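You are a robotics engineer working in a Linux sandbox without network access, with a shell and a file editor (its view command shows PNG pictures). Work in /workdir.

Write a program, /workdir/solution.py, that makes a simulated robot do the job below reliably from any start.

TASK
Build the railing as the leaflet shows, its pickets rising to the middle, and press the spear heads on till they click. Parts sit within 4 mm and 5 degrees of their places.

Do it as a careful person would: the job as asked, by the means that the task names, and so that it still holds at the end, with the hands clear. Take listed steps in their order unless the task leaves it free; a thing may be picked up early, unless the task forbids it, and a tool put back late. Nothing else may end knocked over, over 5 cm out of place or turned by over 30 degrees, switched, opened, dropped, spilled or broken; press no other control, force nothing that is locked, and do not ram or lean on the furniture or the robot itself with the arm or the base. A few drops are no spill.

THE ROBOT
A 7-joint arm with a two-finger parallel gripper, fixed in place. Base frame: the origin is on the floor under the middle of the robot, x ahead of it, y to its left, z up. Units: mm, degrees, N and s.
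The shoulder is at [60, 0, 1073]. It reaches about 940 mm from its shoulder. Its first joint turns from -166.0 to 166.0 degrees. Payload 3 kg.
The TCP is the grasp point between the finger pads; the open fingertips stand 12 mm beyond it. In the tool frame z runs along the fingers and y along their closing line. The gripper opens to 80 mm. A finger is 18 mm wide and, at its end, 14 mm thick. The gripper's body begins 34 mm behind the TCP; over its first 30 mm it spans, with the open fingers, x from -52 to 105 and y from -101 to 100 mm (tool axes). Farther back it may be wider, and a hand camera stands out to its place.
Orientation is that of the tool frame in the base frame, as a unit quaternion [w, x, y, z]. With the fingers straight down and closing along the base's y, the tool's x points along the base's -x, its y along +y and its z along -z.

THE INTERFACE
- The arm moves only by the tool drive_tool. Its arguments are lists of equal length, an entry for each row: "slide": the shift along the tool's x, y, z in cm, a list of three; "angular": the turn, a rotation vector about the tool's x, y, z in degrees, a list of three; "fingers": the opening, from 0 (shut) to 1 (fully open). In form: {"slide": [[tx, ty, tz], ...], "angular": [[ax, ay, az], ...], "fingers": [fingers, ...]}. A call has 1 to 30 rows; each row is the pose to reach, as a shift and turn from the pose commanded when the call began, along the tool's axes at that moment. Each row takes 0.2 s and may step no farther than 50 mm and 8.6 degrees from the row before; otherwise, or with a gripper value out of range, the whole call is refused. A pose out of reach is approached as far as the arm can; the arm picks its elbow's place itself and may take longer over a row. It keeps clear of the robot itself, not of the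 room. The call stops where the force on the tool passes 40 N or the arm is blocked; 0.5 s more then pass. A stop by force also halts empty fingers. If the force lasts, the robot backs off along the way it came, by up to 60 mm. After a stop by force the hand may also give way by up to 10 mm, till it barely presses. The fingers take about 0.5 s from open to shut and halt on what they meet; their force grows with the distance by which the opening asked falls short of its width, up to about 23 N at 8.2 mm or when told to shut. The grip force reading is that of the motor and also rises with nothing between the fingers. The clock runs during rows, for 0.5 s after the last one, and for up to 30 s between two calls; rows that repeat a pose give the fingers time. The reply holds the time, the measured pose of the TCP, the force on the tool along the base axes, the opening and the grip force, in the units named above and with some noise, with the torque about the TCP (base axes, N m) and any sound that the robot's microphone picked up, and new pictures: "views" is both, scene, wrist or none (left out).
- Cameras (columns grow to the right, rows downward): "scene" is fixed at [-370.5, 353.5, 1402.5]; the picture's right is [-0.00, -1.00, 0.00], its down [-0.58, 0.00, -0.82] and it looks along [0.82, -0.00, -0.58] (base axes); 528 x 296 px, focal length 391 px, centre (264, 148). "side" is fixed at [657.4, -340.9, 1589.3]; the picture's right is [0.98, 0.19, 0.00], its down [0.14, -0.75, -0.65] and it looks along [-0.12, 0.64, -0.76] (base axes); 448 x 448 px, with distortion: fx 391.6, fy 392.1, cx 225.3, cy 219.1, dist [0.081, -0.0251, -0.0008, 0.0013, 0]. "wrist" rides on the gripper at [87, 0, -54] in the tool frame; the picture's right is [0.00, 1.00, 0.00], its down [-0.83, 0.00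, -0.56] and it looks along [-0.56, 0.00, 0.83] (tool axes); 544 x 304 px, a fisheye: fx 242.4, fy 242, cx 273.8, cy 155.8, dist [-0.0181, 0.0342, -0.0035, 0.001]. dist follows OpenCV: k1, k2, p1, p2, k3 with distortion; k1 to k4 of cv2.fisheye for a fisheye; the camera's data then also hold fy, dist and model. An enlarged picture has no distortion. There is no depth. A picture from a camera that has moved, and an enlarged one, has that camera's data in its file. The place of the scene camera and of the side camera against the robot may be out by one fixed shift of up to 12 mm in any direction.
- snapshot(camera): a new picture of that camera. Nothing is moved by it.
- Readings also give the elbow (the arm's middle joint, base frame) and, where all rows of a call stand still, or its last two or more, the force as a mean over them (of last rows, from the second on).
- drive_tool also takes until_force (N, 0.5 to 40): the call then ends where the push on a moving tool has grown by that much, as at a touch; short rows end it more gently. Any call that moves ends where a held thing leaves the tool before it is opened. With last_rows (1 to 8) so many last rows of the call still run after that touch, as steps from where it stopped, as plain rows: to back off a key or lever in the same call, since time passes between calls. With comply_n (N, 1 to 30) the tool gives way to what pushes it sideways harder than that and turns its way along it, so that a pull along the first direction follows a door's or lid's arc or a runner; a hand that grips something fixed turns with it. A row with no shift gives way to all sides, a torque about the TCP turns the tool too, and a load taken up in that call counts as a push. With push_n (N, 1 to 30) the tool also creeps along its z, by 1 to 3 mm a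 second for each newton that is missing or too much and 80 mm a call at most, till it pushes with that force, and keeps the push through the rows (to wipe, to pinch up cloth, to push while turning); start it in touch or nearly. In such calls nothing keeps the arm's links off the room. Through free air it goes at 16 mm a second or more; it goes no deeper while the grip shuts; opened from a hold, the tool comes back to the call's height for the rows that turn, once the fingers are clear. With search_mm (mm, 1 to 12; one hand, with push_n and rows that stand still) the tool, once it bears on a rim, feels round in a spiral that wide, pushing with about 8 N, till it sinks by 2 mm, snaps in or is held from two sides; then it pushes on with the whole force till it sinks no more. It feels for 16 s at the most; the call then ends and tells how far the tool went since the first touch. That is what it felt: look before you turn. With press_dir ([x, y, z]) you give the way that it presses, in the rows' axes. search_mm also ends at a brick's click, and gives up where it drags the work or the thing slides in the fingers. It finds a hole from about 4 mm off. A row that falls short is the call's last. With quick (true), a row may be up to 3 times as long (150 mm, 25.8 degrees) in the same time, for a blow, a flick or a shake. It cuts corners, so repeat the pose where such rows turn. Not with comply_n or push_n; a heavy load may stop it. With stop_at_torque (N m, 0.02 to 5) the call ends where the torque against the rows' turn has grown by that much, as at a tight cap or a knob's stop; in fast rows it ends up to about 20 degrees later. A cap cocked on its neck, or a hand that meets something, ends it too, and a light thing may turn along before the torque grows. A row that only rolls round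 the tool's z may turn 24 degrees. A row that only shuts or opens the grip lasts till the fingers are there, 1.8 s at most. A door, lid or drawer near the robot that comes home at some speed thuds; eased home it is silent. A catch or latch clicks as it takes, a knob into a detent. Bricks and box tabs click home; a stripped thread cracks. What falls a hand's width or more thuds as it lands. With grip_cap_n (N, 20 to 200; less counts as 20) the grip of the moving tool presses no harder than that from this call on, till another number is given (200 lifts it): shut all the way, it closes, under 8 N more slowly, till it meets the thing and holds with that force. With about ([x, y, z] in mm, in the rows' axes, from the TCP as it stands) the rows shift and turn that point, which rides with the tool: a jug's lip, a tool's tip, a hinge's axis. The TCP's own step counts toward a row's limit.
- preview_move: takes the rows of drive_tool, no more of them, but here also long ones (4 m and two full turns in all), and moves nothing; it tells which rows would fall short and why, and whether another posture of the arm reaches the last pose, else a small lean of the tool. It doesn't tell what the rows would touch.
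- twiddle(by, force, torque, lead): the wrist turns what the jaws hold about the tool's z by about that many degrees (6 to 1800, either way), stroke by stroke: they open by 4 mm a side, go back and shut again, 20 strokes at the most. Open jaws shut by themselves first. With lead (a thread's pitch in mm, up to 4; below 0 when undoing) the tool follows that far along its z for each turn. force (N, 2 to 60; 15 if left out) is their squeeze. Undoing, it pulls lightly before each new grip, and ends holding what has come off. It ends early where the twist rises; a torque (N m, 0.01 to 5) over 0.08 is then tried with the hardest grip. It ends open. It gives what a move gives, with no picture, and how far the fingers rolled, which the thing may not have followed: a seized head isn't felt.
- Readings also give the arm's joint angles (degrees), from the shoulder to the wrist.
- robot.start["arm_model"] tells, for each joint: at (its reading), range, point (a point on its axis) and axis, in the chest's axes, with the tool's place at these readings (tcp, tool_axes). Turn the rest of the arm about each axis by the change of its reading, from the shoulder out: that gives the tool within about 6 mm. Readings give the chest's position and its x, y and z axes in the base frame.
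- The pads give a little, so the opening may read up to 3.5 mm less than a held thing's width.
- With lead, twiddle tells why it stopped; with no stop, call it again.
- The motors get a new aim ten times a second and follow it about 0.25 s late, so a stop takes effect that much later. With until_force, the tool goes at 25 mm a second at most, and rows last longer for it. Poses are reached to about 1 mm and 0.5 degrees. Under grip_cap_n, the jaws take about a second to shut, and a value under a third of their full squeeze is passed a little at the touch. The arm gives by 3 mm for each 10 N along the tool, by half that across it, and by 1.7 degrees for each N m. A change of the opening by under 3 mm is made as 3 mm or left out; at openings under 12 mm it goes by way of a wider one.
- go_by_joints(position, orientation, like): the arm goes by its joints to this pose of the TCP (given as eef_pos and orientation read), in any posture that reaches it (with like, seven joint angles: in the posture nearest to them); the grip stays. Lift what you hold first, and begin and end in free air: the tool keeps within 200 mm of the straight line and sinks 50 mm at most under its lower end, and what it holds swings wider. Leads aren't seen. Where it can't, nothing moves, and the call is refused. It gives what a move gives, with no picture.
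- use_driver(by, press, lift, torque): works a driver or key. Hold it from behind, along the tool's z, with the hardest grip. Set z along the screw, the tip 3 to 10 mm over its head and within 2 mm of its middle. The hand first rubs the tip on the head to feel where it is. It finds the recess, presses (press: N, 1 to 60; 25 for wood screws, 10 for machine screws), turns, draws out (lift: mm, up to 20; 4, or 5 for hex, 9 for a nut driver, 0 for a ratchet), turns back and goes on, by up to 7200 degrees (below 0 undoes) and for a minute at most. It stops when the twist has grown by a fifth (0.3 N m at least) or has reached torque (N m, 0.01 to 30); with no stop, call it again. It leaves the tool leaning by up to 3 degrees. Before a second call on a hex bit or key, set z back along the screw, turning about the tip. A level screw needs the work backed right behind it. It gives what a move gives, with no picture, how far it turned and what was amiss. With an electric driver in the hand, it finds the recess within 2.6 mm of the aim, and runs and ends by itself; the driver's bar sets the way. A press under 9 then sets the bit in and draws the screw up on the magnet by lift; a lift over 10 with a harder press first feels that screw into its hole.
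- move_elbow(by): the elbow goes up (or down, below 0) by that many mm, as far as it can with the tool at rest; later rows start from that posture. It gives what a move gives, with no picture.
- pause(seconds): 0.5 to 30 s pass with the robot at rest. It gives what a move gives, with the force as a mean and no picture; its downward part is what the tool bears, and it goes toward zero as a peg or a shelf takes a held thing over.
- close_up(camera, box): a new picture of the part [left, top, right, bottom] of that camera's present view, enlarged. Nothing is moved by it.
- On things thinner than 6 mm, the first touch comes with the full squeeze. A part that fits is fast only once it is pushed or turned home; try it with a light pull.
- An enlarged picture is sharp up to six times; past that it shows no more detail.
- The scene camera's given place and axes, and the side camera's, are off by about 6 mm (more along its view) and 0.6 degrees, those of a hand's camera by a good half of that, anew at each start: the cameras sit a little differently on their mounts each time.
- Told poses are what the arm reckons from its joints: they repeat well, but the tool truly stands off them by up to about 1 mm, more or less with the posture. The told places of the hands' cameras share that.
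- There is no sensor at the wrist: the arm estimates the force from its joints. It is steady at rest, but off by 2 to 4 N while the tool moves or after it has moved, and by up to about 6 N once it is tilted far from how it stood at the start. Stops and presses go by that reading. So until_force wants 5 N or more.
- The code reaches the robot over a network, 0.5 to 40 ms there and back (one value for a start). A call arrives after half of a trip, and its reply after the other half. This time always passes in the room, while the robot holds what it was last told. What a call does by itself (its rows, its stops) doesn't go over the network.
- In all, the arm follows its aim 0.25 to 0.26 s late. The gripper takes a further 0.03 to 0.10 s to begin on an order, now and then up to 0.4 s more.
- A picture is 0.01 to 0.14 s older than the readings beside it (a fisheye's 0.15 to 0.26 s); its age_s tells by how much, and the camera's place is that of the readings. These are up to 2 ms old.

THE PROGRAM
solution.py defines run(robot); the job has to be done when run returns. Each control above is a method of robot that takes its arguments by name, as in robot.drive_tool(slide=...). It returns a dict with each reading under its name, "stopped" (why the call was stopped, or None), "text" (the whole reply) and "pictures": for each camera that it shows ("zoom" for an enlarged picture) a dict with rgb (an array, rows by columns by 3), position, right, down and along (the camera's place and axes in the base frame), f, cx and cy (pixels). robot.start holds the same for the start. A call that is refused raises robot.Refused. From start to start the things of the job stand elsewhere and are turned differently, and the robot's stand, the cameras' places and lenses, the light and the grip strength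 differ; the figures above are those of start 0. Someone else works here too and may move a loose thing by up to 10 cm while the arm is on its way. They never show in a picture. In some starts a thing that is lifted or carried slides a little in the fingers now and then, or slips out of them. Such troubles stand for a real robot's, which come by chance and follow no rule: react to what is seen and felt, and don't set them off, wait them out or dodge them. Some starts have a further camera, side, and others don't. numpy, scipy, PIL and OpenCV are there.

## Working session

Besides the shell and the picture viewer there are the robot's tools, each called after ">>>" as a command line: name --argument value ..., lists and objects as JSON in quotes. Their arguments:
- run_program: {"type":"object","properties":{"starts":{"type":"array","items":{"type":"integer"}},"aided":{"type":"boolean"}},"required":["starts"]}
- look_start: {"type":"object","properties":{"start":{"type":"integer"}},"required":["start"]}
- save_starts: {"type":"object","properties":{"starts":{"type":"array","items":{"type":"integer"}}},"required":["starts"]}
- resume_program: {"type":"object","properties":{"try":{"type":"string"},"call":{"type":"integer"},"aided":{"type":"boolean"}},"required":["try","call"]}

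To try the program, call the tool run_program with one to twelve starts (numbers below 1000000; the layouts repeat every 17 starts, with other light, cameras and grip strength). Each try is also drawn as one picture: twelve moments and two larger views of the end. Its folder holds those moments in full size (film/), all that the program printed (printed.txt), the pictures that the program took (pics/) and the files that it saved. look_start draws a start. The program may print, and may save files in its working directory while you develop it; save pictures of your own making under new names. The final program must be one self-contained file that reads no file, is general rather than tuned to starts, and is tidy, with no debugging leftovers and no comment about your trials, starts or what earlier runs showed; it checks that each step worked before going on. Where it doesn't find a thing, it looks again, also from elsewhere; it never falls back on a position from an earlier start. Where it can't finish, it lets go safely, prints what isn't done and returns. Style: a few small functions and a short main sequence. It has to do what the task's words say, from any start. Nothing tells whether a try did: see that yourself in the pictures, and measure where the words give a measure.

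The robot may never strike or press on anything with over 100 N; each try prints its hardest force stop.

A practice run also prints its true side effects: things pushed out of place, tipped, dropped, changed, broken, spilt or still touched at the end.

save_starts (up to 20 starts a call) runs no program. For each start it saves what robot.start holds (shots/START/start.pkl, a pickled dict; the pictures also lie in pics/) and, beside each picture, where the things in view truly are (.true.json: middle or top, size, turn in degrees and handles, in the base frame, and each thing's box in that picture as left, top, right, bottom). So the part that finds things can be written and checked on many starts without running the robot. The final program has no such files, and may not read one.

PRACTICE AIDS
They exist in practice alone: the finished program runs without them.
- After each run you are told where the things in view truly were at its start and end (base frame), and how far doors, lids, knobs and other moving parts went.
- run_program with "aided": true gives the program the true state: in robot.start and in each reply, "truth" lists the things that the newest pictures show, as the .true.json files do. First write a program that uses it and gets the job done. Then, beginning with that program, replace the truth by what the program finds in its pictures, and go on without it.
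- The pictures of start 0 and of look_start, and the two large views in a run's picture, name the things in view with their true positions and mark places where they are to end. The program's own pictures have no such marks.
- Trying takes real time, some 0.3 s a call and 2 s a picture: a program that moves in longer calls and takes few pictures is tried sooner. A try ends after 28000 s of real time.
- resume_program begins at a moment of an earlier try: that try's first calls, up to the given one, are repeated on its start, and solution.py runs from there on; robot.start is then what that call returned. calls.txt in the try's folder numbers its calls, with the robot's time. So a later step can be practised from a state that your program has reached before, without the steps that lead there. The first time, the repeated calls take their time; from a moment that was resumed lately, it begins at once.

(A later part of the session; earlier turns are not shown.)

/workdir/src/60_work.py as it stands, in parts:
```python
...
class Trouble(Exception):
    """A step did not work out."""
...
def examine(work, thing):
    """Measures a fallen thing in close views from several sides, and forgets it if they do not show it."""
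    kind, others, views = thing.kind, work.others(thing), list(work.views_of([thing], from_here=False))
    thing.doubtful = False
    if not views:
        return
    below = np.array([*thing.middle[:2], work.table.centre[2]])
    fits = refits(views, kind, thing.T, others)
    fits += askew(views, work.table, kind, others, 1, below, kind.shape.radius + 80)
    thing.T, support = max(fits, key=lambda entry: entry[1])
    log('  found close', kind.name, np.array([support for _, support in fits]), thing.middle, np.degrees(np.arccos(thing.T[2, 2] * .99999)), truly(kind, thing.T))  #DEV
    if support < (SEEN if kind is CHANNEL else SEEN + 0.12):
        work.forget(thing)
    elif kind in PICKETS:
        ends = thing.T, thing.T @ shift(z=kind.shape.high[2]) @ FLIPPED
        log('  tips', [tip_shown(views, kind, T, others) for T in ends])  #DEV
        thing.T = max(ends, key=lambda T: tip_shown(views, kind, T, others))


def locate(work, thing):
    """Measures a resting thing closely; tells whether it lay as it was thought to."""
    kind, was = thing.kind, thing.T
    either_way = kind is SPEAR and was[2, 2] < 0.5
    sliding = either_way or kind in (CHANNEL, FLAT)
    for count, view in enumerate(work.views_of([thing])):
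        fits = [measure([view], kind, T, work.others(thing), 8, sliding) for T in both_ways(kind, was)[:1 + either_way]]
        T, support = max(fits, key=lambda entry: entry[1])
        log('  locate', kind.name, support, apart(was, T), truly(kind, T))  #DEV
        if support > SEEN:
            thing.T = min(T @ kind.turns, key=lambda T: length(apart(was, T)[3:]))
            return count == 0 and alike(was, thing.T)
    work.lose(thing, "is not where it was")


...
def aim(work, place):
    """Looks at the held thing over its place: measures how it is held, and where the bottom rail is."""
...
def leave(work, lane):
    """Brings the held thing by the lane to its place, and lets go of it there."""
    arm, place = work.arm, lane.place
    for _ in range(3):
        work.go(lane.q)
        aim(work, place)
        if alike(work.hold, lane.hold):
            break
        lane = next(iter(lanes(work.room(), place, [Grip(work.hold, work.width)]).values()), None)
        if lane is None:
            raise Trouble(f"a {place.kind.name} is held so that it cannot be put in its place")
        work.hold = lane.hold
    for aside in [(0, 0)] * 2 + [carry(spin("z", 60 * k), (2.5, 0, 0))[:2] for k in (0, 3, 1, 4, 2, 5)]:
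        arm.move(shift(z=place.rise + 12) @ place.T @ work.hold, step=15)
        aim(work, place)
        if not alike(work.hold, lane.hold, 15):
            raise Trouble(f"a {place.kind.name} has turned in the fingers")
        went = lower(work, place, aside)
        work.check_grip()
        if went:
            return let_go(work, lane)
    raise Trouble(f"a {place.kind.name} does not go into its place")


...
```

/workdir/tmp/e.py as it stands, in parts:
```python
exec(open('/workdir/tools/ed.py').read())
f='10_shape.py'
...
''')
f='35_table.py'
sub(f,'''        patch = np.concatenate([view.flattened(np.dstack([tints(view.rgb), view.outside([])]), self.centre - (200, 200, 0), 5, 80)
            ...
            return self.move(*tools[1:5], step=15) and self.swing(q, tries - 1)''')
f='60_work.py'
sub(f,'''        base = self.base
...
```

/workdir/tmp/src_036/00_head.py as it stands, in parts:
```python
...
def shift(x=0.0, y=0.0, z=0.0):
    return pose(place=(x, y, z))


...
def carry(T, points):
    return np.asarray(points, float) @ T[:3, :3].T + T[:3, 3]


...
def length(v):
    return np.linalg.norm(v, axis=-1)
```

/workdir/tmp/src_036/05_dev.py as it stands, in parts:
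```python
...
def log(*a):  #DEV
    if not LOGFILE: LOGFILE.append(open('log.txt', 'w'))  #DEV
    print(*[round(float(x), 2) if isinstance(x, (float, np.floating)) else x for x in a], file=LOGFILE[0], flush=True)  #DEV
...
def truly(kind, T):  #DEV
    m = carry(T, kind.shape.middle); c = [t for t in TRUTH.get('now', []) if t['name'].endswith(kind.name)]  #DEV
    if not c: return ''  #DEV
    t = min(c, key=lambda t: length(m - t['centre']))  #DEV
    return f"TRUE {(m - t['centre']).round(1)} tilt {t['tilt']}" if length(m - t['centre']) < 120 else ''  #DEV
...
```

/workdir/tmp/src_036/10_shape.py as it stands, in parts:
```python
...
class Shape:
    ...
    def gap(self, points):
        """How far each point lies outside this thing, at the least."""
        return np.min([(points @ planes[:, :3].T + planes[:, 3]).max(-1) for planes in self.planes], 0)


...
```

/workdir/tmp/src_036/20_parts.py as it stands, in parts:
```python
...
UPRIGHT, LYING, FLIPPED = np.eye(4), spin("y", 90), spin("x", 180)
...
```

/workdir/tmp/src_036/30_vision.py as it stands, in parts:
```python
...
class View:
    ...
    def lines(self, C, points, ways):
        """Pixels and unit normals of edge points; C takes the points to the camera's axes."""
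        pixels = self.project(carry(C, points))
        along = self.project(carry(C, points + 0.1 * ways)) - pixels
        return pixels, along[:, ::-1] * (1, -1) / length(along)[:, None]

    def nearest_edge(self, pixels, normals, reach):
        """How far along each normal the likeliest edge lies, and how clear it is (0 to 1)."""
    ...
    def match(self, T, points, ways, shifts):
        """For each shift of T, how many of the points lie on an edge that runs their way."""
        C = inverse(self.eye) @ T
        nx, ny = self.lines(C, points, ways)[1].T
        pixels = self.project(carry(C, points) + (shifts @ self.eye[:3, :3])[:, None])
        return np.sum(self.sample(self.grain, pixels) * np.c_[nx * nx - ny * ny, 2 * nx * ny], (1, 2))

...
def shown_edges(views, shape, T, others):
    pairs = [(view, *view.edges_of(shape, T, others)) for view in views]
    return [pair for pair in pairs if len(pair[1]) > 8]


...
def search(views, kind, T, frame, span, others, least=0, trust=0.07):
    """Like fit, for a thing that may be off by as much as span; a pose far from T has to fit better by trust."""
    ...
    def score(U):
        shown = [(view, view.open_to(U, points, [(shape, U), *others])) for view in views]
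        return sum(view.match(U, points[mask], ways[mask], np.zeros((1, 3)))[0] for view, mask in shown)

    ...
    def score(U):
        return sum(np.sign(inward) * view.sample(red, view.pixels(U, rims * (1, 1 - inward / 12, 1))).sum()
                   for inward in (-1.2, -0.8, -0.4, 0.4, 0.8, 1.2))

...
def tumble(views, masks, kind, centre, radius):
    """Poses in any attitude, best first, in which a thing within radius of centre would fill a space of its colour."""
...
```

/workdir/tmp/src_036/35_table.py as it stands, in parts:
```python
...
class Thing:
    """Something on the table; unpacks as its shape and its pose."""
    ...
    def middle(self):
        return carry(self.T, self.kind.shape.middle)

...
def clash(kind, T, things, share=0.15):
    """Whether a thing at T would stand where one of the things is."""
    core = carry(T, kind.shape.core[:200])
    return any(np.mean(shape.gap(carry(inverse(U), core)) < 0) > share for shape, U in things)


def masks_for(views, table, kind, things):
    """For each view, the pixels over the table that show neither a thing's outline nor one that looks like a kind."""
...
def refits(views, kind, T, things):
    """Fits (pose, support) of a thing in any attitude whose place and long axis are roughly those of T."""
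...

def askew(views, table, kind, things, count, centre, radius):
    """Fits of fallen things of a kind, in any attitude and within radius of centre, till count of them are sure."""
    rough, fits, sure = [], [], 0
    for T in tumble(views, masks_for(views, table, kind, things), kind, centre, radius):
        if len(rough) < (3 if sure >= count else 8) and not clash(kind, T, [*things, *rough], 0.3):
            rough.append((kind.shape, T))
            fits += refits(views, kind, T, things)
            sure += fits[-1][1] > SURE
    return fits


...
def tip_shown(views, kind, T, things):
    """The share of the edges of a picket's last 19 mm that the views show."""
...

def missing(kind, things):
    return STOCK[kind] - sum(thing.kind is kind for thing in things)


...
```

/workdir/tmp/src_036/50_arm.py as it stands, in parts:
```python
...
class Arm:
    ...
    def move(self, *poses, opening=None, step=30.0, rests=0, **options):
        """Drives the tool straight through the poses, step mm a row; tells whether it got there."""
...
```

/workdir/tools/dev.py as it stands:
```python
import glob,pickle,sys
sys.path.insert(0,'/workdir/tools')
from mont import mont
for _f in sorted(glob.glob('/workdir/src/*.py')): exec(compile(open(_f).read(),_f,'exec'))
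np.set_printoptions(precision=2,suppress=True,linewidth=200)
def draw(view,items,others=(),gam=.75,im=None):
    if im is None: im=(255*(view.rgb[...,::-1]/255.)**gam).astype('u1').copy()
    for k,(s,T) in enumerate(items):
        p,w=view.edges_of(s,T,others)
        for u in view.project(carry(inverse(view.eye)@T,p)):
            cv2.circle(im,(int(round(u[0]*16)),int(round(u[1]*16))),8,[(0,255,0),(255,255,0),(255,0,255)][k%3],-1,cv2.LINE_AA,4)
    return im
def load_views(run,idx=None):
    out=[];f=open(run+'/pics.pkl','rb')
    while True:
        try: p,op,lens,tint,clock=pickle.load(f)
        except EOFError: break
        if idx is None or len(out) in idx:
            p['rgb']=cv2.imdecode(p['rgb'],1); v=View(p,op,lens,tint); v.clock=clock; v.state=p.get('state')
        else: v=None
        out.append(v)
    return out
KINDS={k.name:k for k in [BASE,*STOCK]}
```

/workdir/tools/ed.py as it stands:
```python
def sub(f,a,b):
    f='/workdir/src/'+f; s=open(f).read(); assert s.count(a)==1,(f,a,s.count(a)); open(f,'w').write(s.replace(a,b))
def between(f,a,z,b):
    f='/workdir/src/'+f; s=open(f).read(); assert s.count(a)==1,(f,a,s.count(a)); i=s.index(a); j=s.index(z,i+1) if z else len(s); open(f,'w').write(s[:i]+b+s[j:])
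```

View /workdir/tmp/a.png

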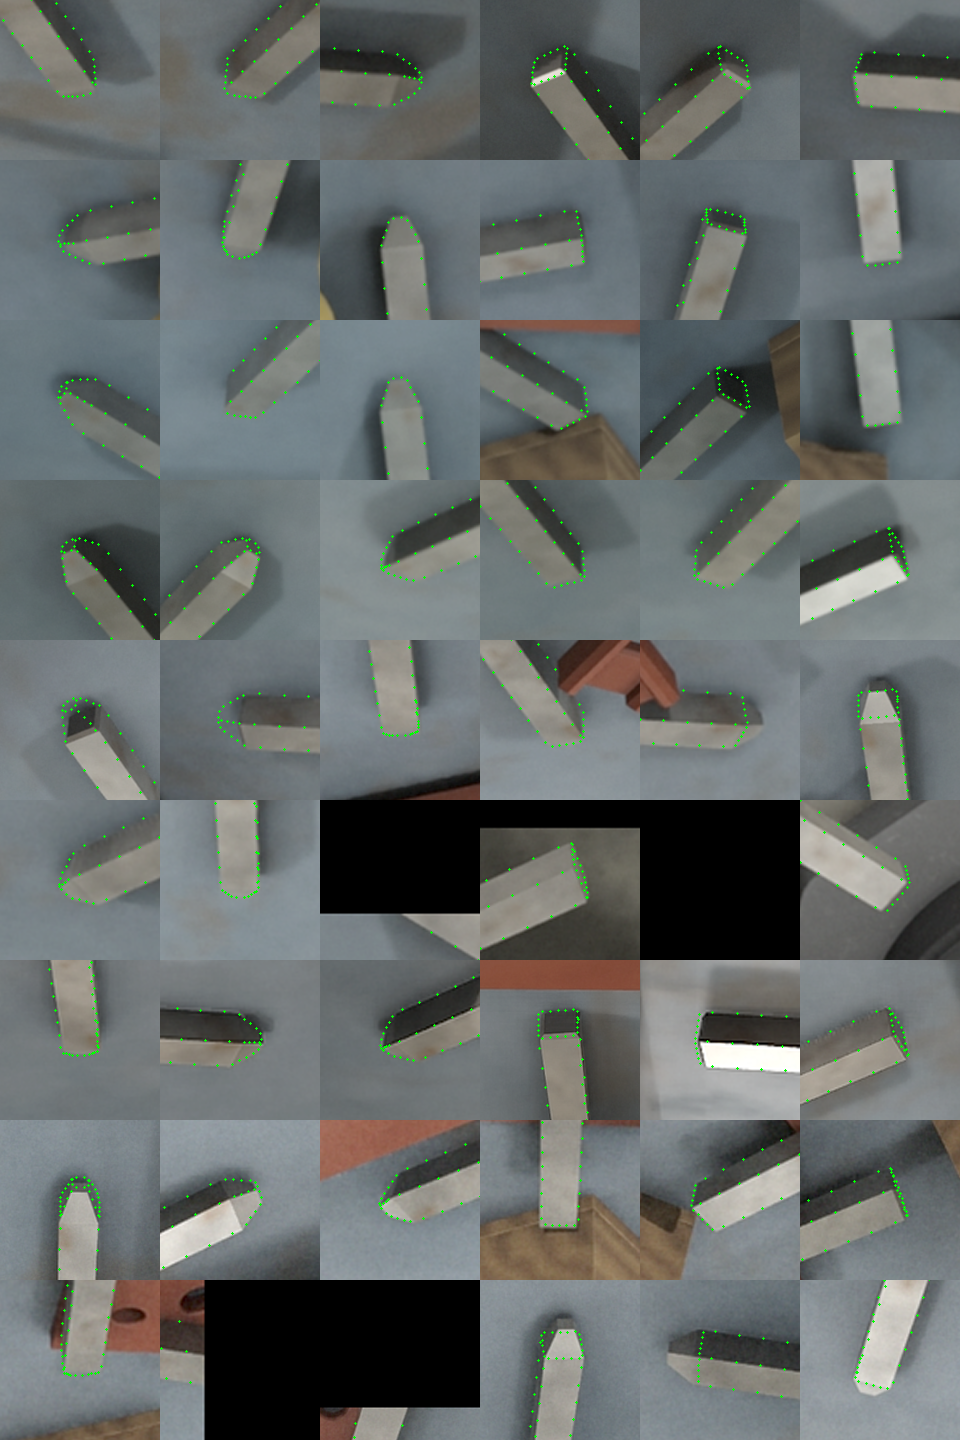

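```bash
cd /workdir && cat > exp/tips4.py <<'EOF'
exec(open('/workdir/exp/w.py').read())
cases=pickle.load(open('/workdir/tmp/tipcases3.pkl','rb'))
def ends(views,kind,T,things,mode):
    shown,count=0.0,3
    for view,points,ways in shown_edges(views,kind.shape,T,things):
        if mode==0: tip=abs(points[:,2]-kind.shape.middle[2])>kind.shape.middle[2]-19
        elif mode==1: tip=abs(ways[:,2])<0.99
        if tip.any():
            miss,clear=view.nearest_edge(*view.lines(inverse(view.eye)@T,points[tip],ways[tip]),1.5)
            shown,count=shown+clear@(abs(miss)<1.5),count+tip.sum()
    return shown/count
def grainy(views,kind,T,things):
    slides=np.arange(-14,14.1,0.5); score=np.zeros(len(slides)); n=10
    for view,points,ways in shown_edges(views,kind.shape,T,things):
        end=abs(ways[:,2])<0.99
        if end.any(): score+=view.match(T,points[end],ways[end],slides[:,None]*T[:3,2]); n+=end.sum()
    return score.max()/n,slides[score.argmax()]
for i,(run,name,pics,T,oth,tr) in enumerate(cases):
    views=[v for v in load_views(run,pics) if v is not None]; kind=KINDS[name]; others=[Thing(KINDS[k],U) for k,U in oth]
    res=[]
    W=[T,T@shift(z=kind.shape.high[2])@FLIPPED]
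    t=time.time()
    for mode in (0,1):
        for U in W:
            sc=[ends(views,kind,U@shift(z=s),others,mode) for s in range(-10,11)]
            res.append(f"{max(sc):.2f}@{np.argmax(sc)-10:+d}")
        res.append('|')
    for U in W: res.append("%.2f@%+.1f"%grainy(views,kind,U,others))
    res.append('|')
    for U in W:
        sc=[tip_shown(views,kind,U@shift(z=s),others) for s in range(-10,11)]
        res.append(f"{max(sc):.2f}@{np.argmax(sc)-10:+d}")
    print(i,run[-12:],*res,round(time.time()-t,1),flush=True)
EOF
python exp/tips4.py
```

```text
0 /022_start62 0.77@+0 0.58@+7 | 0.70@+0 0.40@+7 | 0.34@-0.5 0.12@+6.5 | 0.84@-1 0.49@+5 1.9
1 /022_start73 0.66@+0 0.58@+9 | 0.64@+0 0.52@-10 | 0.46@+0.0 0.34@+7.0 | 0.62@+0 0.69@+8 1.7
2 /022_start83 0.81@+0 0.58@+5 | 0.74@+0 0.37@+5 | 0.48@-0.5 0.16@+0.5 | 0.80@-1 0.55@+1 1.9
3 /022_start84 0.79@+0 0.61@+5 | 0.70@+0 0.46@+5 | 0.41@+0.5 0.16@-1.5 | 0.87@+0 0.63@+5 1.8
4 /022_start99 0.51@+0 0.50@+6 | 0.53@+0 0.47@+6 | 0.18@+0.5 0.18@-12.0 | 0.38@+10 0.48@+3 1.6
5 /039_start15 0.78@+0 0.59@+5 | 0.72@+0 0.44@+5 | 0.42@+0.0 0.20@+5.0 | 0.82@+0 0.68@+5 1.8
6 /039_start15 0.83@+0 0.59@+5 | 0.77@+0 0.43@+5 | 0.50@+0.0 0.17@+0.0 | 0.87@+0 0.66@+5 2.0
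7 /039_start15 0.82@+0 0.55@+3 | 0.78@+0 0.40@+5 | 0.46@+0.5 0.19@-0.5 | 0.81@+0 0.64@+5 1.7
8 /039_start15 0.83@+0 0.55@+6 | 0.80@+0 0.42@+6 | 0.48@+0.0 0.20@+0.0 | 0.79@+0 0.62@+0 1.5
9 041_start148 0.66@+0 0.78@+6 | 0.54@+0 0.70@+6 | 0.25@+0.5 0.49@+5.5 | 0.67@+0 0.82@+5 1.8
10 041_start148 0.80@+0 0.68@+5 | 0.72@+0 0.52@+5 | 0.47@+0.0 0.25@-0.5 | 0.90@-1 0.57@-1 1.8
11 041_start150 0.92@+0 0.75@+7 | 0.91@+0 0.67@+7 | 0.42@+0.0 0.32@+7.0 | 0.91@+0 0.81@+5 1.6
12 041_start151 0.87@+0 0.62@+5 | 0.81@+0 0.48@+1 | 0.43@+0.0 0.19@+0.5 | 0.89@+0 0.60@+0 2.0
13 041_start151 0.87@+0 0.66@+3 | 0.81@+0 0.49@+0 | 0.41@+0.0 0.25@-0.5 | 0.89@+0 0.67@+0 2.0
14 041_start152 0.81@+0 0.69@+7 | 0.77@+0 0.60@+7 | 0.45@+0.0 0.18@+0.0 | 0.81@-1 0.67@+7 1.3
15 041_start152 0.77@+0 0.81@+7 | 0.67@+0 0.76@+7 | 0.27@-1.0 0.48@+8.0 | 0.87@-2 0.77@+7 1.4
```

```bash
cd /workdir && cat > exp/tips5.py <<'EOF'
exec(open('/workdir/exp/w.py').read())
cases=pickle.load(open('/workdir/tmp/tipcases2.pkl','rb'))
ims=[]
for c in (15,10):
    run,name,pics,T,oth,tr=cases[c]
    views=[v for v in load_views(run,pics) if v is not None]; kind=KINDS[name]; others=[Thing(KINDS[k],U) for k,U in oth]
    print(T,[(k,U[:3,3]) for k,U in oth if 'picket' in k])
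    ims.append(np.hstack([cv2.resize(draw(v,[(kind.shape,T)],others),(500,500)) for v in views]))
cv2.imwrite('/workdir/tmp/a.png',np.vstack(ims))
EOF
rm -f tmp/a.png; python exp/tips5.py; grep -n -A32 "^INJECT medium" runs/041_start148/log.txt | grep -v "   mv\|   pic" | cut -c1-200; grep -v "   mv\|   pic" runs/041_start148/log.txt | sed -n 45,110p | cut -c1-200
```

```text
[[ -0.71   0.06   0.7  535.44]
 [ -0.03   0.99  -0.12  69.98]
 [ -0.7   -0.11  -0.7  930.31]
 [  0.     0.     0.     1.  ]] [('picket stand', array([729.15, 374.58, 740.5 ])), ('short picket', array([681.41, 193.66, 752.38])), ('short picket', array([618.37, -54.45, 752.66])), ('medium picket', array([665.65, 131.63, 752.45])), ('long picket', array([649.89,  69.6 , 752.52]))]
[[  0.    -0.31   0.95 612.46]
 [ -0.02   0.95   0.31 -91.77]
 [ -1.    -0.02  -0.   745.39]
 [  0.     0.     0.     1.  ]] [('picket stand', array([324.36, 696.38, 739.38])), ('short picket', array([616.84, 396.86, 751.31])), ('short picket', array([436.15, 578.2 , 751.24])), ('long picket', array([283.11, 769.98, 744.42])), ('medium picket', array([481.32, 532.87, 751.26]))]
155:INJECT medium picket carry [ 474.42  526.33 1083.44] from [366.4  622.84 744.39]
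157-TROUBLE a medium picket was dropped for a test
178-  base 0.82 [ 0.19 -0.78 -0.08  0.   -0.    0.02]
179-  sits medium picket 0.03 [ 1.34  1.01 -0.12  0.21 -0.72  0.13] share 0.08 across 0.69 
180-  sits medium picket 0.03 [-0.23  0.73  0.65  0.01 -0.47  0.52] share 0.05 across 1.37 
181-slots [0.01 0.02 0.03] []
182-find medium picket 1 [0.88 0.84]
183-askew medium picket [0.88 0.84 0.84 0.9  0.51 0.59 0.63 0.6 ]
184-  found medium picket 0.9 False [363.39 447.3  744.14] 89.83 TRUE [-0.6  1.3 -0.9] tilt 90
185-things {} z 739.38 cpu 197.36
  held short picket 0.93 [-0.41  0.03  0.18  0.    0.09 -0.  ] TRUE [-0.8  0.6  0.3] tilt 0
  base 0.89 [ 0.05  0.33  0.04 -0.    0.    0.05]
  lower short picket low 0.0 rise 26
  base 0.95 [-0.4   0.13  0.18 -0.   -0.   -0.06]
  sits short picket 0.97 [-0.68 -0.29  0.65 -0.12  0.39  0.12] share 0.98 across 0.2 TRUE [-0.5  1.2  0.1] tilt 0
transfer short picket grip 2 0.96 0.1 tops 75 71 goal [-128.    0.   12.]
  locate short picket 0.93 [-1.25  0.49  0.02 -0.   -0.   -0.17] TRUE [-0.1  0.9 -0.6] tilt 0
  held short picket 0.94 [-0.41  0.1   0.36 -0.01 -0.05  0.  ] TRUE [-0.2  1.4 -0.1] tilt 0
  base 0.82 [-0.38  0.19  0.07 -0.   -0.   -0.07]
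  held short picket 0.95 [-0.33 -0.    0.18  0.    0.03  0.  ] TRUE [-0.2  1.1  0.6] tilt 0
  base 0.81 [-0.34  0.35  0.1  -0.   -0.    0.01]
  lower short picket low 0.0 rise 26
  base 0.95 [-0.13 -0.05  0.1  -0.    0.   -0.  ]
  sits short picket 0.96 [-0.63 -0.34  0.51 -0.13  0.4  -0.23] share 0.94 across 0.19 TRUE [0.1 0.7 0. ] tilt 0
transfer medium picket grip 0 0.08 0.07 tops 75 71 goal [64.  0. 12.]
  locate medium picket 0.95 [-0.55 -0.38  0.03  0.   -0.    0.06] TRUE [ 0.3  1.8 -0.6] tilt 0
INJECT medium picket carry [ 474.42  526.33 1083.44] from [366.4  622.84 744.39]
TROUBLE a medium picket was dropped for a test
  base 0.82 [ 0.19 -0.78 -0.08  0.   -0.    0.02]
  sits medium picket 0.03 [ 1.34  1.01 -0.12  0.21 -0.72  0.13] share 0.08 across 0.69 
  sits medium picket 0.03 [-0.23  0.73  0.65  0.01 -0.47  0.52] share 0.05 across 1.37 
slots [0.01 0.02 0.03] []
find medium picket 1 [0.88 0.84]
askew medium picket [0.88 0.84 0.84 0.9  0.51 0.59 0.63 0.6 ]
  found medium picket 0.9 False [363.39 447.3  744.14] 89.83 TRUE [-0.6  1.3 -0.9] tilt 90
things {} z 739.38 cpu 197.36
  found close medium picket [0.78 0.82 0.78 0.82 0.42 0.49 0.52 0.5 ] [368.58 449.02 744.51] 89.92 TRUE [ 4.6  3.  -0.5] tilt 90
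  tips [np.float64(0.6688865116664342), np.float64(0.5572487386067708)]
transfer medium picket grip 0 0.14 0.07 tops 75 71 goal [64.  0. 12.]
  locate medium picket 0.95 [-0.98  1.24  0.01 -0.06 -0.    0.65] TRUE [-1.1  1.9 -0.6] tilt 0
  held medium picket 0.9 [-0.45  0.09  0.57  0.03 -0.2  -0.  ] TRUE [-0.9  1.2  0.6] tilt 0
  base 0.79 [ 0.33 -0.25 -0.09 -0.    0.   -0.01]
  held medium picket 0.92 [-0.32 -0.02  0.06  0.01  0.1  -0.  ] TRUE [-0.4  1.   0. ] tilt 0
  base 0.93 [-0.06  0.13 -0.11 -0.    0.    0.01]
  lower medium picket low 0.0 rise 26
  base 0.92 [-0.13 -0.04 -0.06 -0.    0.   -0.04]
  sits medium picket 0.98 [-0.95  0.24  0.61 -0.12  0.25  0.02] share 0.97 across 0.51 TRUE [-0.5  1.2 -0.2] tilt 0
transfer medium picket grip 13 2.06 3.86 tops 75 65 halt [799.25 -14.06 739.27]
  locate medium picket 0.87 [-0.16  0.    1.23  0.   -0.01 -0.  ] TRUE [ 5.8  3.4 -0.5] tilt 90
  held medium picket 0.97 [-0.18  0.08  0.64  0.01 -0.41 -0.06] TRUE [0.3 1.3 6.6] tilt 180
  held medium picket 0.97 [-0.07  0.03  0.26  0.01  0.16 -0.03] TRUE [-0.7  1.7  6.7] tilt 180
  lower medium picket low 0.0 rise 0.0
transfer medium picket grip 0 0.07 0.07 tops 75 71 goal [-64.   0.  12.]
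  locate medium picket 0.0 [-0.68 -0.26 -0.    0.   -0.   -0.04] 
  locate medium picket 0.0 [ 0.02 -0.87  0.    0.    0.    0.12] 
  locate medium picket 0.03 [-0.59 -0.3   0.01  0.   -0.   -0.09] 
  locate medium picket 0.0 [ 0.52 -0.44 -0.    0.    0.    0.07] 
TROUBLE a medium picket is not where it was
  base 0.85 [ 0.02 -0.76 -0.01  0.    0.    0.  ]
  sits medium picket 0.06 [-1.46  0.16  0.39 -0.39  1.15 -0.25] share 0.11 across 0.97 
slots [0.02 0.01 0.01 0.03] []
find medium picket 1 [0.5  0.44 0.55 0.55 0.45 0.41 0.53 0.72 0.37 0.44 0.39 0.41]
askew medium picket [0.5  0.44 0.55 0.55 0.45 0.41 0.53 0.72 0.37 0.44 0.39 0.41 0.46 0.47 0.68 0.64 0.35 0.38 0.76 0.6 ]
  found medium picket 0.76 False [678.5  -33.8  826.41] 155.64 TRUE [-24.5  29.2  81.4] tilt 90
things {} z 739.27 cpu 316.16
  found close medium picket [0.03 0.04 0.   0.   0.72 0.71 0.36 0.33] [742.09 -49.84 745.14] 89.98 TRUE [39.1 13.2  0.1] tilt 90
  tips [np.float64(0.12762773036956787), np.float64(0.48564586639404295)]
transfer medium picket grip 11 1.93 2.8 tops 75 101.26 goal [-64.   0.  12.]
  locate medium picket 0.65 [-0.03 -0.5   0.32  0.   -0.    0.  ] TRUE [38.6 13.5  0.2] tilt 90
  held medium picket 0.68 [-7.88  0.04 -7.96 -0.03 -3.01  0.04] TRUE [  0.8   2.9 -53.2] tilt 179
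  base 0.0 [-0. -0.  0. -0. -0.  0.]
TROUBLE a medium picket is held so that it cannot be put in its place
PUT BACK
  base 0.84 [ 0.01 -0.93 -0.09  0.   -0.    0.  ]
slots [0.01 0.01 0.02 0.05] []
things {} z 739.27 cpu 364.64
```

View /workdir/tmp/a.png

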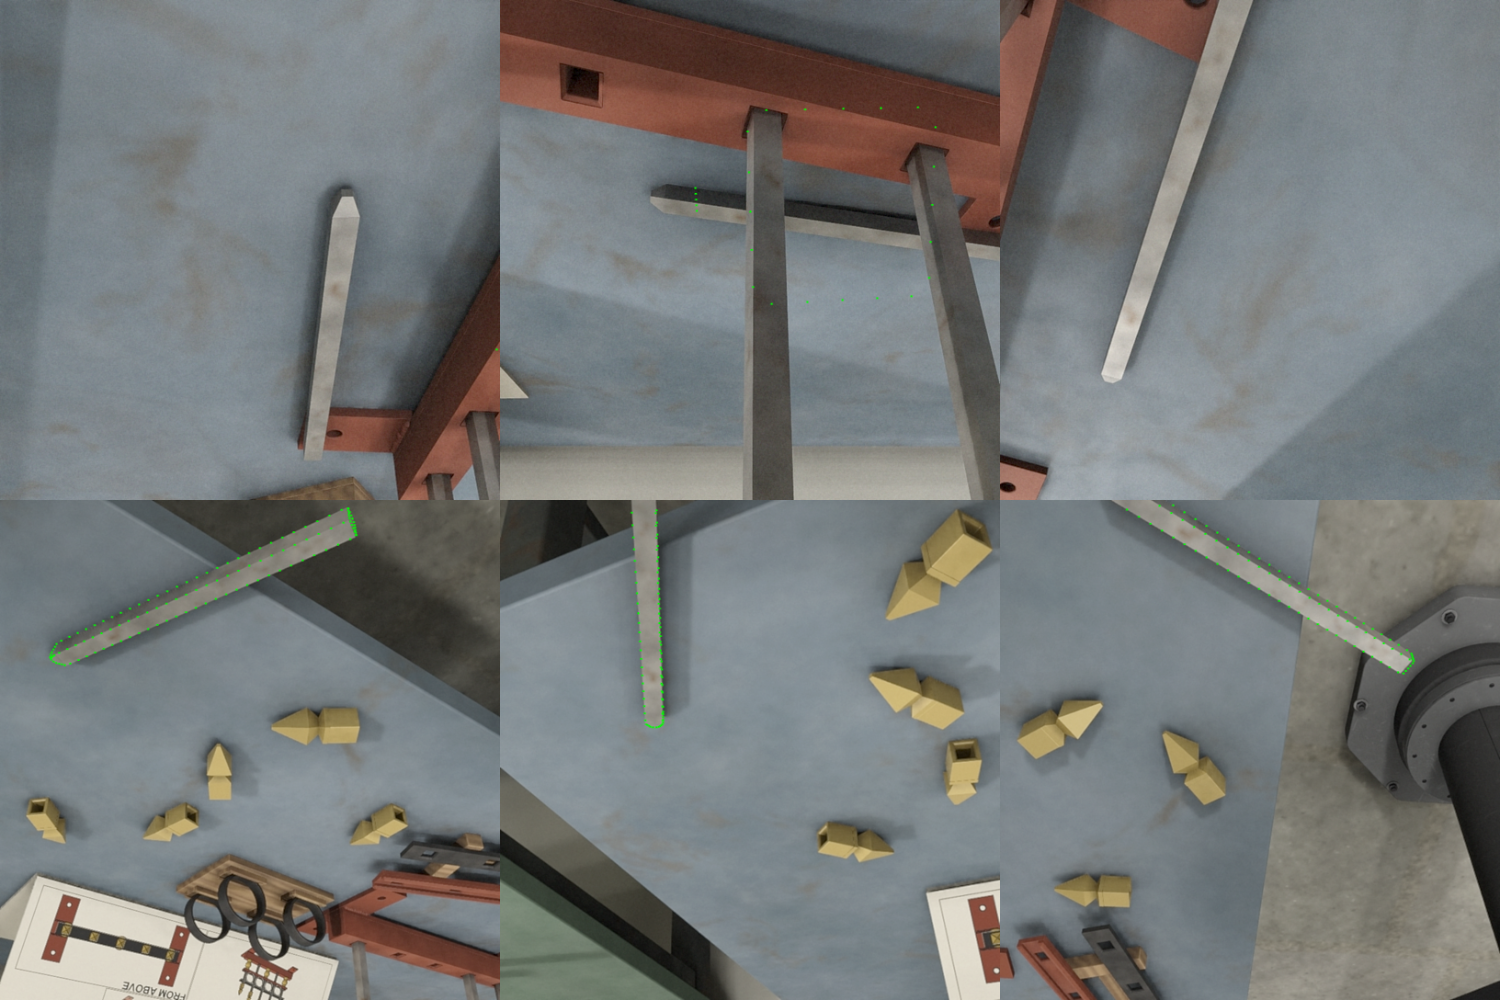

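```bash
cd /workdir && cat > exp/tips6.py <<'EOF'
exec(open('/workdir/exp/w.py').read())
cases=pickle.load(open('/workdir/tmp/tipcases3.pkl','rb'))
def by_its_ends(views, kind, T, things, R):
    found, slides = [], np.arange(-R, R+1)[:, None] * T[:3, 2]
    for U in (T, T @ shift(z=kind.shape.high[2]) @ FLIPPED):
        ends = [(view, points[abs(ways[:, 2]) < 0.99], ways[abs(ways[:, 2]) < 0.99])
                for view, points, ways in shown_edges(views, kind.shape, U, things)]
        score = sum((view.match(U, points, ways, slides) for view, points, ways in ends), np.zeros(len(slides)))
        found.append((score.max() / (10 + sum(len(end[1]) for end in ends)), shift(*slides[score.argmax()]) @ U))
    return max(found, key=lambda entry: entry[0])[1], [round(float(f[0]),2) for f in found]
for i,(run,name,pics,T,oth,tr) in enumerate(cases):
    if i==4: continue
    views=[v for v in load_views(run,pics) if v is not None]; kind=KINDS[name]; others=[Thing(KINDS[k],U) for k,U in oth]
    G=by_its_ends(views,kind,T,others,14)[0]
    res=[]
    for s in (-40,-20,0,20,40):
        U,sc=by_its_ends(views,kind,T@shift(z=s),others,50)
        res.append(f"{'ok ' if U[:3,2]@G[:3,2]>0 else 'FLIP'}{length(carry(U,kind.shape.middle)-carry(G,kind.shape.middle)):.0f} {sc}")
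    print(i,run[-12:],carry(G,kind.shape.middle)-tr['centre'],*res,flush=True)
EOF
python exp/tips6.py
```

```text
0 /022_start62 [-0.5   0.63  0.46] ok 0 [0.35, 0.14] ok 0 [0.33, 0.12] ok 0 [0.34, 0.12] ok 0 [0.33, 0.12] ok 0 [0.33, 0.13]
1 /022_start73 [-0.27 -1.03 -0.81] ok 0 [0.44, 0.3] ok 0 [0.44, 0.29] ok 0 [0.46, 0.34] ok 0 [0.47, 0.33] ok 0 [0.43, 0.31]
2 /022_start83 [-2.86  0.99 -0.29] ok 0 [0.44, 0.19] ok 0 [0.47, 0.16] ok 0 [0.47, 0.16] ok 0 [0.46, 0.16] ok 0 [0.49, 0.14]
3 /022_start84 [ 0.61 -0.17 -0.55] ok 0 [0.41, 0.16] ok 0 [0.43, 0.14] ok 0 [0.4, 0.16] ok 0 [0.41, 0.16] ok 1 [0.41, 0.24]
5 /039_start15 [-1.72  0.36  0.07] ok 0 [0.44, 0.23] ok 0 [0.41, 0.22] ok 0 [0.42, 0.2] ok 0 [0.42, 0.2] ok 0 [0.42, 0.22]
6 /039_start15 [-0.65  0.76 -0.36] ok 0 [0.47, 0.14] ok 0 [0.49, 0.15] ok 0 [0.5, 0.17] ok 0 [0.5, 0.17] ok 0 [0.5, 0.18]
7 /039_start15 [-1.1   0.7  -0.26] ok 0 [0.46, 0.16] ok 0 [0.46, 0.18] ok 0 [0.46, 0.19] ok 0 [0.47, 0.19] ok 0 [0.46, 0.18]
8 /039_start15 [-0.76  0.7  -0.27] ok 0 [0.45, 0.18] ok 0 [0.47, 0.18] ok 0 [0.48, 0.2] ok 0 [0.48, 0.21] ok 0 [0.47, 0.21]
9 041_start148 [-0.86  0.51 -0.5 ] ok 0 [0.26, 0.5] ok 0 [0.25, 0.48] ok 0 [0.25, 0.48] ok 0 [0.25, 0.48] ok 0 [0.31, 0.48]
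10 041_start148 [-0.16  0.49  0.17] ok 0 [0.35, 0.2] ok 0 [0.45, 0.22] ok 0 [0.47, 0.24] ok 0 [0.47, 0.24] ok 0 [0.42, 0.24]
11 041_start150 [ 0.64  2.1  -0.23] ok 0 [0.4, 0.34] ok 0 [0.41, 0.33] ok 0 [0.42, 0.32] ok 0 [0.42, 0.3] FLIP6 [0.37, 0.38]
12 041_start151 [-0.33 -0.07  0.38] ok 1 [0.38, 0.19] ok 0 [0.42, 0.22] ok 0 [0.43, 0.19] ok 0 [0.42, 0.19] ok 0 [0.42, 0.18]
13 041_start151 [ 0.53 -0.31  0.28] ok 0 [0.43, 0.24] ok 0 [0.43, 0.25] ok 0 [0.41, 0.25] ok 0 [0.42, 0.25] ok 0 [0.42, 0.25]
14 041_start152 [-0.03 -0.16  0.86] ok 0 [0.43, 0.14] ok 0 [0.44, 0.16] ok 0 [0.45, 0.18] ok 0 [0.45, 0.18] ok 0 [0.46, 0.18]
15 041_start152 [ 0.97 -0.17  1.06] ok 0 [0.24, 0.39] ok 0 [0.22, 0.33] ok 0 [0.27, 0.48] ok 0 [0.27, 0.48] ok 0 [0.22, 0.4]
```

```bash
cd /workdir && python - <<'EOF'
import glob,re,numpy as np
n=0;big=[]
for f in sorted(glob.glob('runs/0[2-4]*/log.txt')):
    L=open(f).read().split('\n')
    for i,l in enumerate(L):
        if l.startswith('  held') and L[i-2].startswith('   mv'):
            m=re.search(r' F \[([^\]]*)\]',L[i-2])
            if m:
                F=np.array([float(x) for x in m.group(1).split(',')]); n+=1
                if np.linalg.norm(F)>8 or 'stopped' in L[i-2]: big.append((f,i,F,l[:40],'stopped' in L[i-2]))
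print(n,len(big))
for b in big[:30]: print(b)
EOF
cat src/45_plan.py
```

```text
2364 4
('runs/024_start102/log.txt', 515, array([-0.6, -6.3,  5.2]), '  held spear head 0.75 [-0.91  0.02  0.0', False)
('runs/036_start122/log.txt', 597, array([ 1.5, -1.3,  8.1]), '  held spear head 0.89 [-0.02 -0.01 -0. ', False)
('runs/041_start151/log.txt', 767, array([ 4.9, -1.1, 29. ]), '  held spear head 0.92 [-0.07  0.01  0.0', False)
('runs/041_start153/log.txt', 536, array([ 5.9, -2.8,  5.2]), '  held spear head 0.61 [  5.92  -0.01  -', False)
# ---------------------------------------------------------------- planning

class Room:
    """The space that the table, some things on it and the wall behind it leave to the arm."""

    def __init__(self, chain, table, things):
        self.chain, self.table, self.top = chain, table, table.centre[2]
        clouds = [(carry(T, shape.skin), np.minimum(shape.skin[:, 2] / 4, 13) * (shape is LEAFLET.shape))
                  for shape, T in things]
        sides = [table.T @ turn @ shift(table.half[k % 2] + 50) for k, turn in enumerate(QUARTERS)]
        back = max(sides, key=lambda side: side[:3, 0] @ (table.centre - chain.shoulder))
        clouds += [(carry(back, np.mgrid[:1, -700:700:30, :700:30].reshape(3, -1).T), 15)]
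        self.points = np.vstack([points for points, _ in clouds])
        self.berths = np.concatenate([np.full(len(points), berth) for points, berth in clouds])
        self.tree, self.cells = KDTree(self.points), {}

    def lift(self, tool, opening, margin=0.0, held=None):
        """How far the hand, and what it holds (shape, pose in the tool), must be raised to be free from there up."""
        bodies = [(fingers(opening), tool, 1.3), (PALM, tool, 3.0), (FITTINGS, tool, 3.0)]
        cell = tuple(np.round(tool[:2, 3] / 50) * 50)
        if cell not in self.cells:
            around = length(self.points[:, :2] - cell) < 270
            self.cells[cell] = np.float32([*self.points[around].T, self.berths[around]])
        lift = 0.0
        for shape, T, least in bodies + ([(held[0], tool @ held[1], 0.0)] if held else []):
            corners, keep = carry(T, shape.corners), least + margin
            (x0, y0, z0), (x1, y1, _) = (corners.min(0) - keep).tolist(), (corners.max(0) + keep).tolist()
            x, y, z, berth = self.cells[cell]
            below = (x + berth > x0) & (x - berth < x1) & (y + berth > y0) & (y - berth < y1)
            near = self.cells[cell][:, below & (z + berth > z0)]
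            lift = max(lift, self.top - z0)
            if near.size:
                lift = max(lift, shape.lift_over(carry(inverse(T), near[:3].T), T[2, :3], near[3] + keep))
        return lift

    def arm_gap(self, q):
        """How far the arm keeps off everything, its own stand included, in each posture."""
        centres = self.chain.balls(q)
        distance, nearest = self.tree.query(centres, distance_upper_bound=200)
        distance = np.minimum(distance - np.r_[self.berths, 0][nearest], centres[..., 2] - self.top)
        stand = length(centres[:, -5:, :2] - self.chain.shoulder[:2]).min(1) - 230
        return np.minimum((distance - self.chain.ball_radii).min(1), stand)

    def passable(self, a, b, opening, held):
        q = np.linspace(a, b, 2 + int(abs(b - a) @ (1, 1, 0.7, 0.7, 0.3, 0.4, 0.15) / 1.5))
        return self.arm_gap(q).min() > 2 and not any(self.lift(T, opening, 12, held) for T in self.chain.tools(q))

    def raised(self, q):
        """Postures that hold the tool higher and higher, drawn in where it would be out of reach."""
        tool = self.chain.tools(q[None])[0]
        inward = (self.chain.shoulder - tool[:3, 3])[:2]
        postures = [q]
        for up in (60, 130, 210, 300, 400):
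            goals = np.array([shift(*inward / length(inward) * pull * up, up) @ tool for pull in (0, 0.2, 0.4, 0.7)])
            for ease in (0, 1500):
                found, reached = self.chain.solve(goals, [q] * 4, rounds=25, ease=ease)
                if reached.any():
                    postures.append(found[reached.argmax()])
                    break
        return postures

    def route(self, start, end, opening, held):
        """The postures of the lowest free way from start to end, or None."""
        columns = self.raised(start), self.raised(end)

        @cache
        def climb(side, i):
            """The postures that lead up a column to its i-th, in as few hops as are free, or None."""
            q = columns[side][i]
            for k, foot in enumerate(columns[side][:i]):
                if climb(side, k) is not None and self.passable(foot + (q - foot) / 4, q, opening, held):
                    return climb(side, k) + [q]
            return None if i else []

        for i, j in sorted(np.ndindex(*map(len, columns)), key=sum):
            if None not in (climb(0, i), climb(1, j)) and self.passable(columns[0][i], columns[1][j], opening, held):
                return climb(0, i) + climb(1, j)[::-1] + [end]
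        return None


class Place:
    """Where a thing is taken or left: on the table, or on the bottom rail and then in its axes.

    The thing comes down to it from rise above, and may be let go slack above it.
    """

    def __init__(self, kind, T, rise=0.0, slack=2.0, base=None):
        self.kind, self.own, self.rise, self.slack, self.base = kind, T, rise, slack, base
        self.clicked = False

    @property
    def T(self):
        return self.base.T @ self.own if self.base else self.own


# The hand comes down to place.T @ hold from top above it, where the arm has the posture q
Lane = namedtuple("Lane", "cost place grip hold top q")


def lanes(room, place, grips):
    """For each of the grips that can be used at a place, the best way to come down there."""
    chain, kind, drafts, goals = room.chain, place.kind, [], []
    for grip in grips:
        for hold in kind.turns @ grip.hold:
            tool = place.T @ hold
            low = room.lift(tool, grip.opening) if tool[2, 2] < 0.2 else np.inf
            if low <= place.slack:
                tight = sum(room.lift(shift(z=low) @ tool, grip.opening, margin) > 2 * margin for margin in (3, 8))
                top = max(place.rise + 45, 65, room.lift(tool, 80, 16, (kind.shape, inverse(hold))))
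                drop = (low / 20) ** 2 if kind is RING else low / 60        # no picket guides a ring down
                cost = grip.cost + drop + tight / 3 + 3 * abs(tool[2, 1])
                drafts.append(Lane(cost, place, grip, hold, top, None))
                goals += [[shift(z=up) @ tool for up in np.linspace(low, top, 3)]] * 3
    if not drafts:
        return {}
    goals = np.array(goals)
    q, works = chain.solve(goals[:, 0], chain.seeds(goals[::3, 0]).reshape(-1, 7))
    costs = np.where(works, 0.0, np.inf)
    for stop in range(3):
        live = np.isfinite(costs)
        if live.any():
            q[live], works = chain.solve(goals[live, stop], q[live], rounds=12, ease=0)
            gap = room.arm_gap(q[live])
            costs[live] += np.where(works & (gap > 8), chain.strain(q[live])[0] / 3 + 3 / np.maximum(gap, 8), np.inf)
    return cheapest(drafts[i // 3]._replace(cost=drafts[i // 3].cost + costs[i], q=q[i])
                    for i in np.flatnonzero(np.isfinite(costs)))


def cheapest(found):
    """Of some lanes, the cheapest for each grip."""
    return {lane.grip: lane for lane in sorted(found, key=lambda lane: -lane.cost)}


def halts(room, kind):
    """Places on the table, in easy reach and far from everything, where a thing can be left to be gripped anew."""
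    grid = carry(room.table.T, np.mgrid[-800:800:25, -800:800:25, :1].reshape(3, -1).T)
    grid = grid[room.table.inset(grid) > 50] * (1, 1, 0) + (0, 0, room.top)
    effort = abs(length((grid - room.chain.shoulder)[:, :2]) - 560) / 3
    clutter, places = KDTree(thinned(room.points[:, :2], 8)), []
    for rest in kind.halts:
        T = pose(room.table.T[:3, :3]) @ shift(*-carry(rest, kind.shape.middle)[:2]) @ rest
        covered = grid[:, None] + thinned(carry(T, kind.shape.skin) * (1, 1, 0), 25)
        space = np.minimum(clutter.query(covered[..., :2])[0], room.table.inset(covered)).min(1)
        merit = np.where(space > 25, np.minimum(space, 110) - effort, -np.inf)
        for _ in range(2):
            if merit.max() > -np.inf:
                places.append(Place(kind, shift(*grid[merit.argmax()]) @ T))
                merit[length(grid - grid[merit.argmax()]) < 200] = -np.inf
    return places


def by_way_of_halts(room, kind, grips, onward):
    """Adds to the lanes onward (one for each grip) those to halts from which they can be reached."""
    stops = [lanes(room, place, grips) for place in halts(room, kind)]
    onward = dict(onward)
    for stop in stops + stops:
        rest = min((lane.cost + onward[grip].cost for grip, lane in stop.items() if grip in onward), default=np.inf)
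        for grip, lane in stop.items():
            if lane.cost + rest + 2 < (onward[grip].cost if grip in onward else np.inf):
                onward[grip] = lane._replace(cost=lane.cost + rest + 2)
    return onward


def viewpoints(room, points, things):
    """Up to three postures, the best first, from which the camera shows most of the points, each from another side."""
    chain, middle = room.chain, (points.min(0) + points.max(0)) / 2
    focus = carry(LENS @ spin("x", 8), (0, 0, 190 + 0.7 * length(np.ptp(points, axis=0))))
    tools = [hand_pose(middle, bearing, tilt) @ shift(*-focus)
             for bearing in range(0, 360, 20) for tilt in (-15, 10, 25)]
    tools = np.array([tool for tool in tools if room.lift(tool, 80, 20) == 0]).reshape(-1, 4, 4)
    q, works = chain.solve(tools, chain.seeds(tools)[:, 0])
    eyes = (tools @ LENS)[:, :3, 3]
    sides = (eyes - middle) / length(eyes - middle)[:, None]
    shown = np.array([unhidden(eye, points, things).sum() for eye in eyes])
    shown = shown / shown.max(initial=1)
    merit = np.where(works & (room.arm_gap(q) > 20), shown - abs(sides[:, 2] - 0.65) - chain.strain(q)[0] / 3, -np.inf)
    found = []
    while len(found) < 3 and merit.max(initial=-np.inf) > -np.inf:
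        found.append(q[merit.argmax()])
        merit[sides @ sides[merit.argmax()] > 0.8] = -np.inf
    return found


def design(base):
    """The leaflet's steps after the bottom rail, each as the places of its parts."""
    row = [(kind, x, SEAT + kind.shape.high[2]) for kind, x in zip((SHORT, MEDIUM, LONG, MEDIUM, SHORT), HOLES)]
    highest = SEAT + LONG.shape.high[2]
    channel = BEAM + 50        # its underside, on the collars
    ring = channel + 4.7 + 25.5
    flat = ring + 25.5 + 2.5
    return [[Place(kind, shift(x, 0, SEAT), BEAM - SEAT, 12, base) for kind, x, _ in row],
            [Place(COLLAR, shift(x, 0, BEAM + 25), top - BEAM, top - BEAM - 18, base) for _, x, top in row[::2]],
            [Place(CHANNEL, shift(z=channel), highest - channel, 100, base)],
            [Place(RING, shift(x + PITCH / 2, 0, ring) @ spin("x", 90), max(top, next_top) - ring + 12, 58, base)
             for (_, x, top), (_, _, next_top) in zip(row, row[1:])],
            [Place(FLAT, shift(z=flat), highest - flat + 2.5, 45, base)],
            [Place(SPEAR, shift(x, 0, top - 19), 19, 0, base) for _, x, top in row]]
```

```bash
cd /workdir && cp -r src tmp/src_041 && cat > tmp/e1.py <<'EOF'
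exec(open('/workdir/tools/ed.py').read())
sub('35_table.py','''def askew(views, table, kind, things, count, centre, radius):
    """Fits of fallen things of a kind, in any attitude and within radius of centre, till count of them are sure."""
    rough, fits, sure = [], [], 0
    for T in tumble(views, masks_for(views, table, kind, things), kind, centre, radius):
        if len(rough) < (3 if sure >= count else 8) and not clash(kind, T, [*things, *rough], 0.3):
            rough.append((kind.shape, T))
            fits += refits(views, kind, T, things)
''','''def afloat(table, kind, T, things):
    """Whether a thing at T would hang in the air, well off the table and all the things."""
    skin = carry(T, kind.shape.skin)
    return min([skin[:, 2].min() - table.centre[2], *(shape.gap(carry(inverse(U), skin)).min() for shape, U in things)]) > 8


def askew(views, table, kind, things, count, centre, radius):
    """Fits of fallen things of a kind, in any attitude and within radius of centre, till count of them are sure."""
    rough, fits, sure = [], [], 0
    for T in tumble(views, masks_for(views, table, kind, things), kind, centre, radius):
        if len(rough) < (3 if sure >= count else 8) and not clash(kind, T, [*things, *rough], 0.3):
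            rough.append((kind.shape, T))
            fits += [(U, support - 0.2 * afloat(table, kind, U, things)) for U, support in refits(views, kind, T, things)]
''')
sub('35_table.py','''def missing(kind, things):''','''def set_by_ends(views, kind, T, things):
    """A picket's pose, turned end for end and slid along itself as far as the edges of its two ends call for."""
    found, slides = [], np.arange(-50, 51)[:, None] * T[:3, 2]
    for U in (T, T @ shift(z=kind.shape.high[2]) @ FLIPPED):
        score, count = np.zeros(len(slides)), 10
        for view, points, ways in shown_edges(views, kind.shape, U, things):
            ends = abs(ways[:, 2]) < 0.99
            score, count = score + view.match(U, points[ends], ways[ends], slides), count + ends.sum()
        found.append((score.max() / count, shift(*slides[score.argmax()]) @ U) if score.any() else (0.0, U))
    return max(found, key=lambda entry: entry[0])[1]


def missing(kind, things):''')
between('60_work.py','''        ends = thing.T, thing.T @ shift(z=kind.shape.high[2]) @ FLIPPED
''','''

def locate(''','''        thing.T = set_by_ends(views, kind, thing.T, others)
        log('  by its ends', thing.T[:3, 2], truly(kind, thing.T))  #DEV
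''')
sub('60_work.py','''        arm.move(shift(z=place.rise + 12) @ place.T @ work.hold, step=15)
        aim(work, place)
''','''        if not arm.move(shift(z=place.rise + 12) @ place.T @ work.hold, step=15, until_force=15):
            raise Trouble(f"something is in the way of a {place.kind.name}")
        aim(work, place)
''')
EOF
cat tools/ed.py; python tmp/e1.py; grep -n -B8 -A8 "by its ends" src/60_work.py
```

```text
def sub(f,a,b):
    f='/workdir/src/'+f; s=open(f).read(); assert s.count(a)==1,(f,a,s.count(a)); open(f,'w').write(s.replace(a,b))
def between(f,a,z,b):
    f='/workdir/src/'+f; s=open(f).read(); assert s.count(a)==1,(f,a,s.count(a)); i=s.index(a); j=s.index(z,i+1) if z else len(s); open(f,'w').write(s[:i]+b+s[j:])
141-    fits = refits(views, kind, thing.T, others)
142-    fits += askew(views, work.table, kind, others, 1, below, kind.shape.radius + 80)
143-    thing.T, support = max(fits, key=lambda entry: entry[1])
144-    log('  found close', kind.name, np.array([support for _, support in fits]), thing.middle, np.degrees(np.arccos(thing.T[2, 2] * .99999)), truly(kind, thing.T))  #DEV
145-    if support < (SEEN if kind is CHANNEL else SEEN + 0.12):
146-        work.forget(thing)
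147-    elif kind in PICKETS:
148-        thing.T = set_by_ends(views, kind, thing.T, others)
149:        log('  by its ends', thing.T[:3, 2], truly(kind, thing.T))  #DEV
150-
151-
152-def locate(work, thing):
153-    """Measures a resting thing closely; tells whether it lay as it was thought to."""
154-    kind, was = thing.kind, thing.T
155-    either_way = kind is SPEAR and was[2, 2] < 0.5
156-    sliding = either_way or kind in (CHANNEL, FLAT)
157-    for count, view in enumerate(work.views_of([thing])):
```

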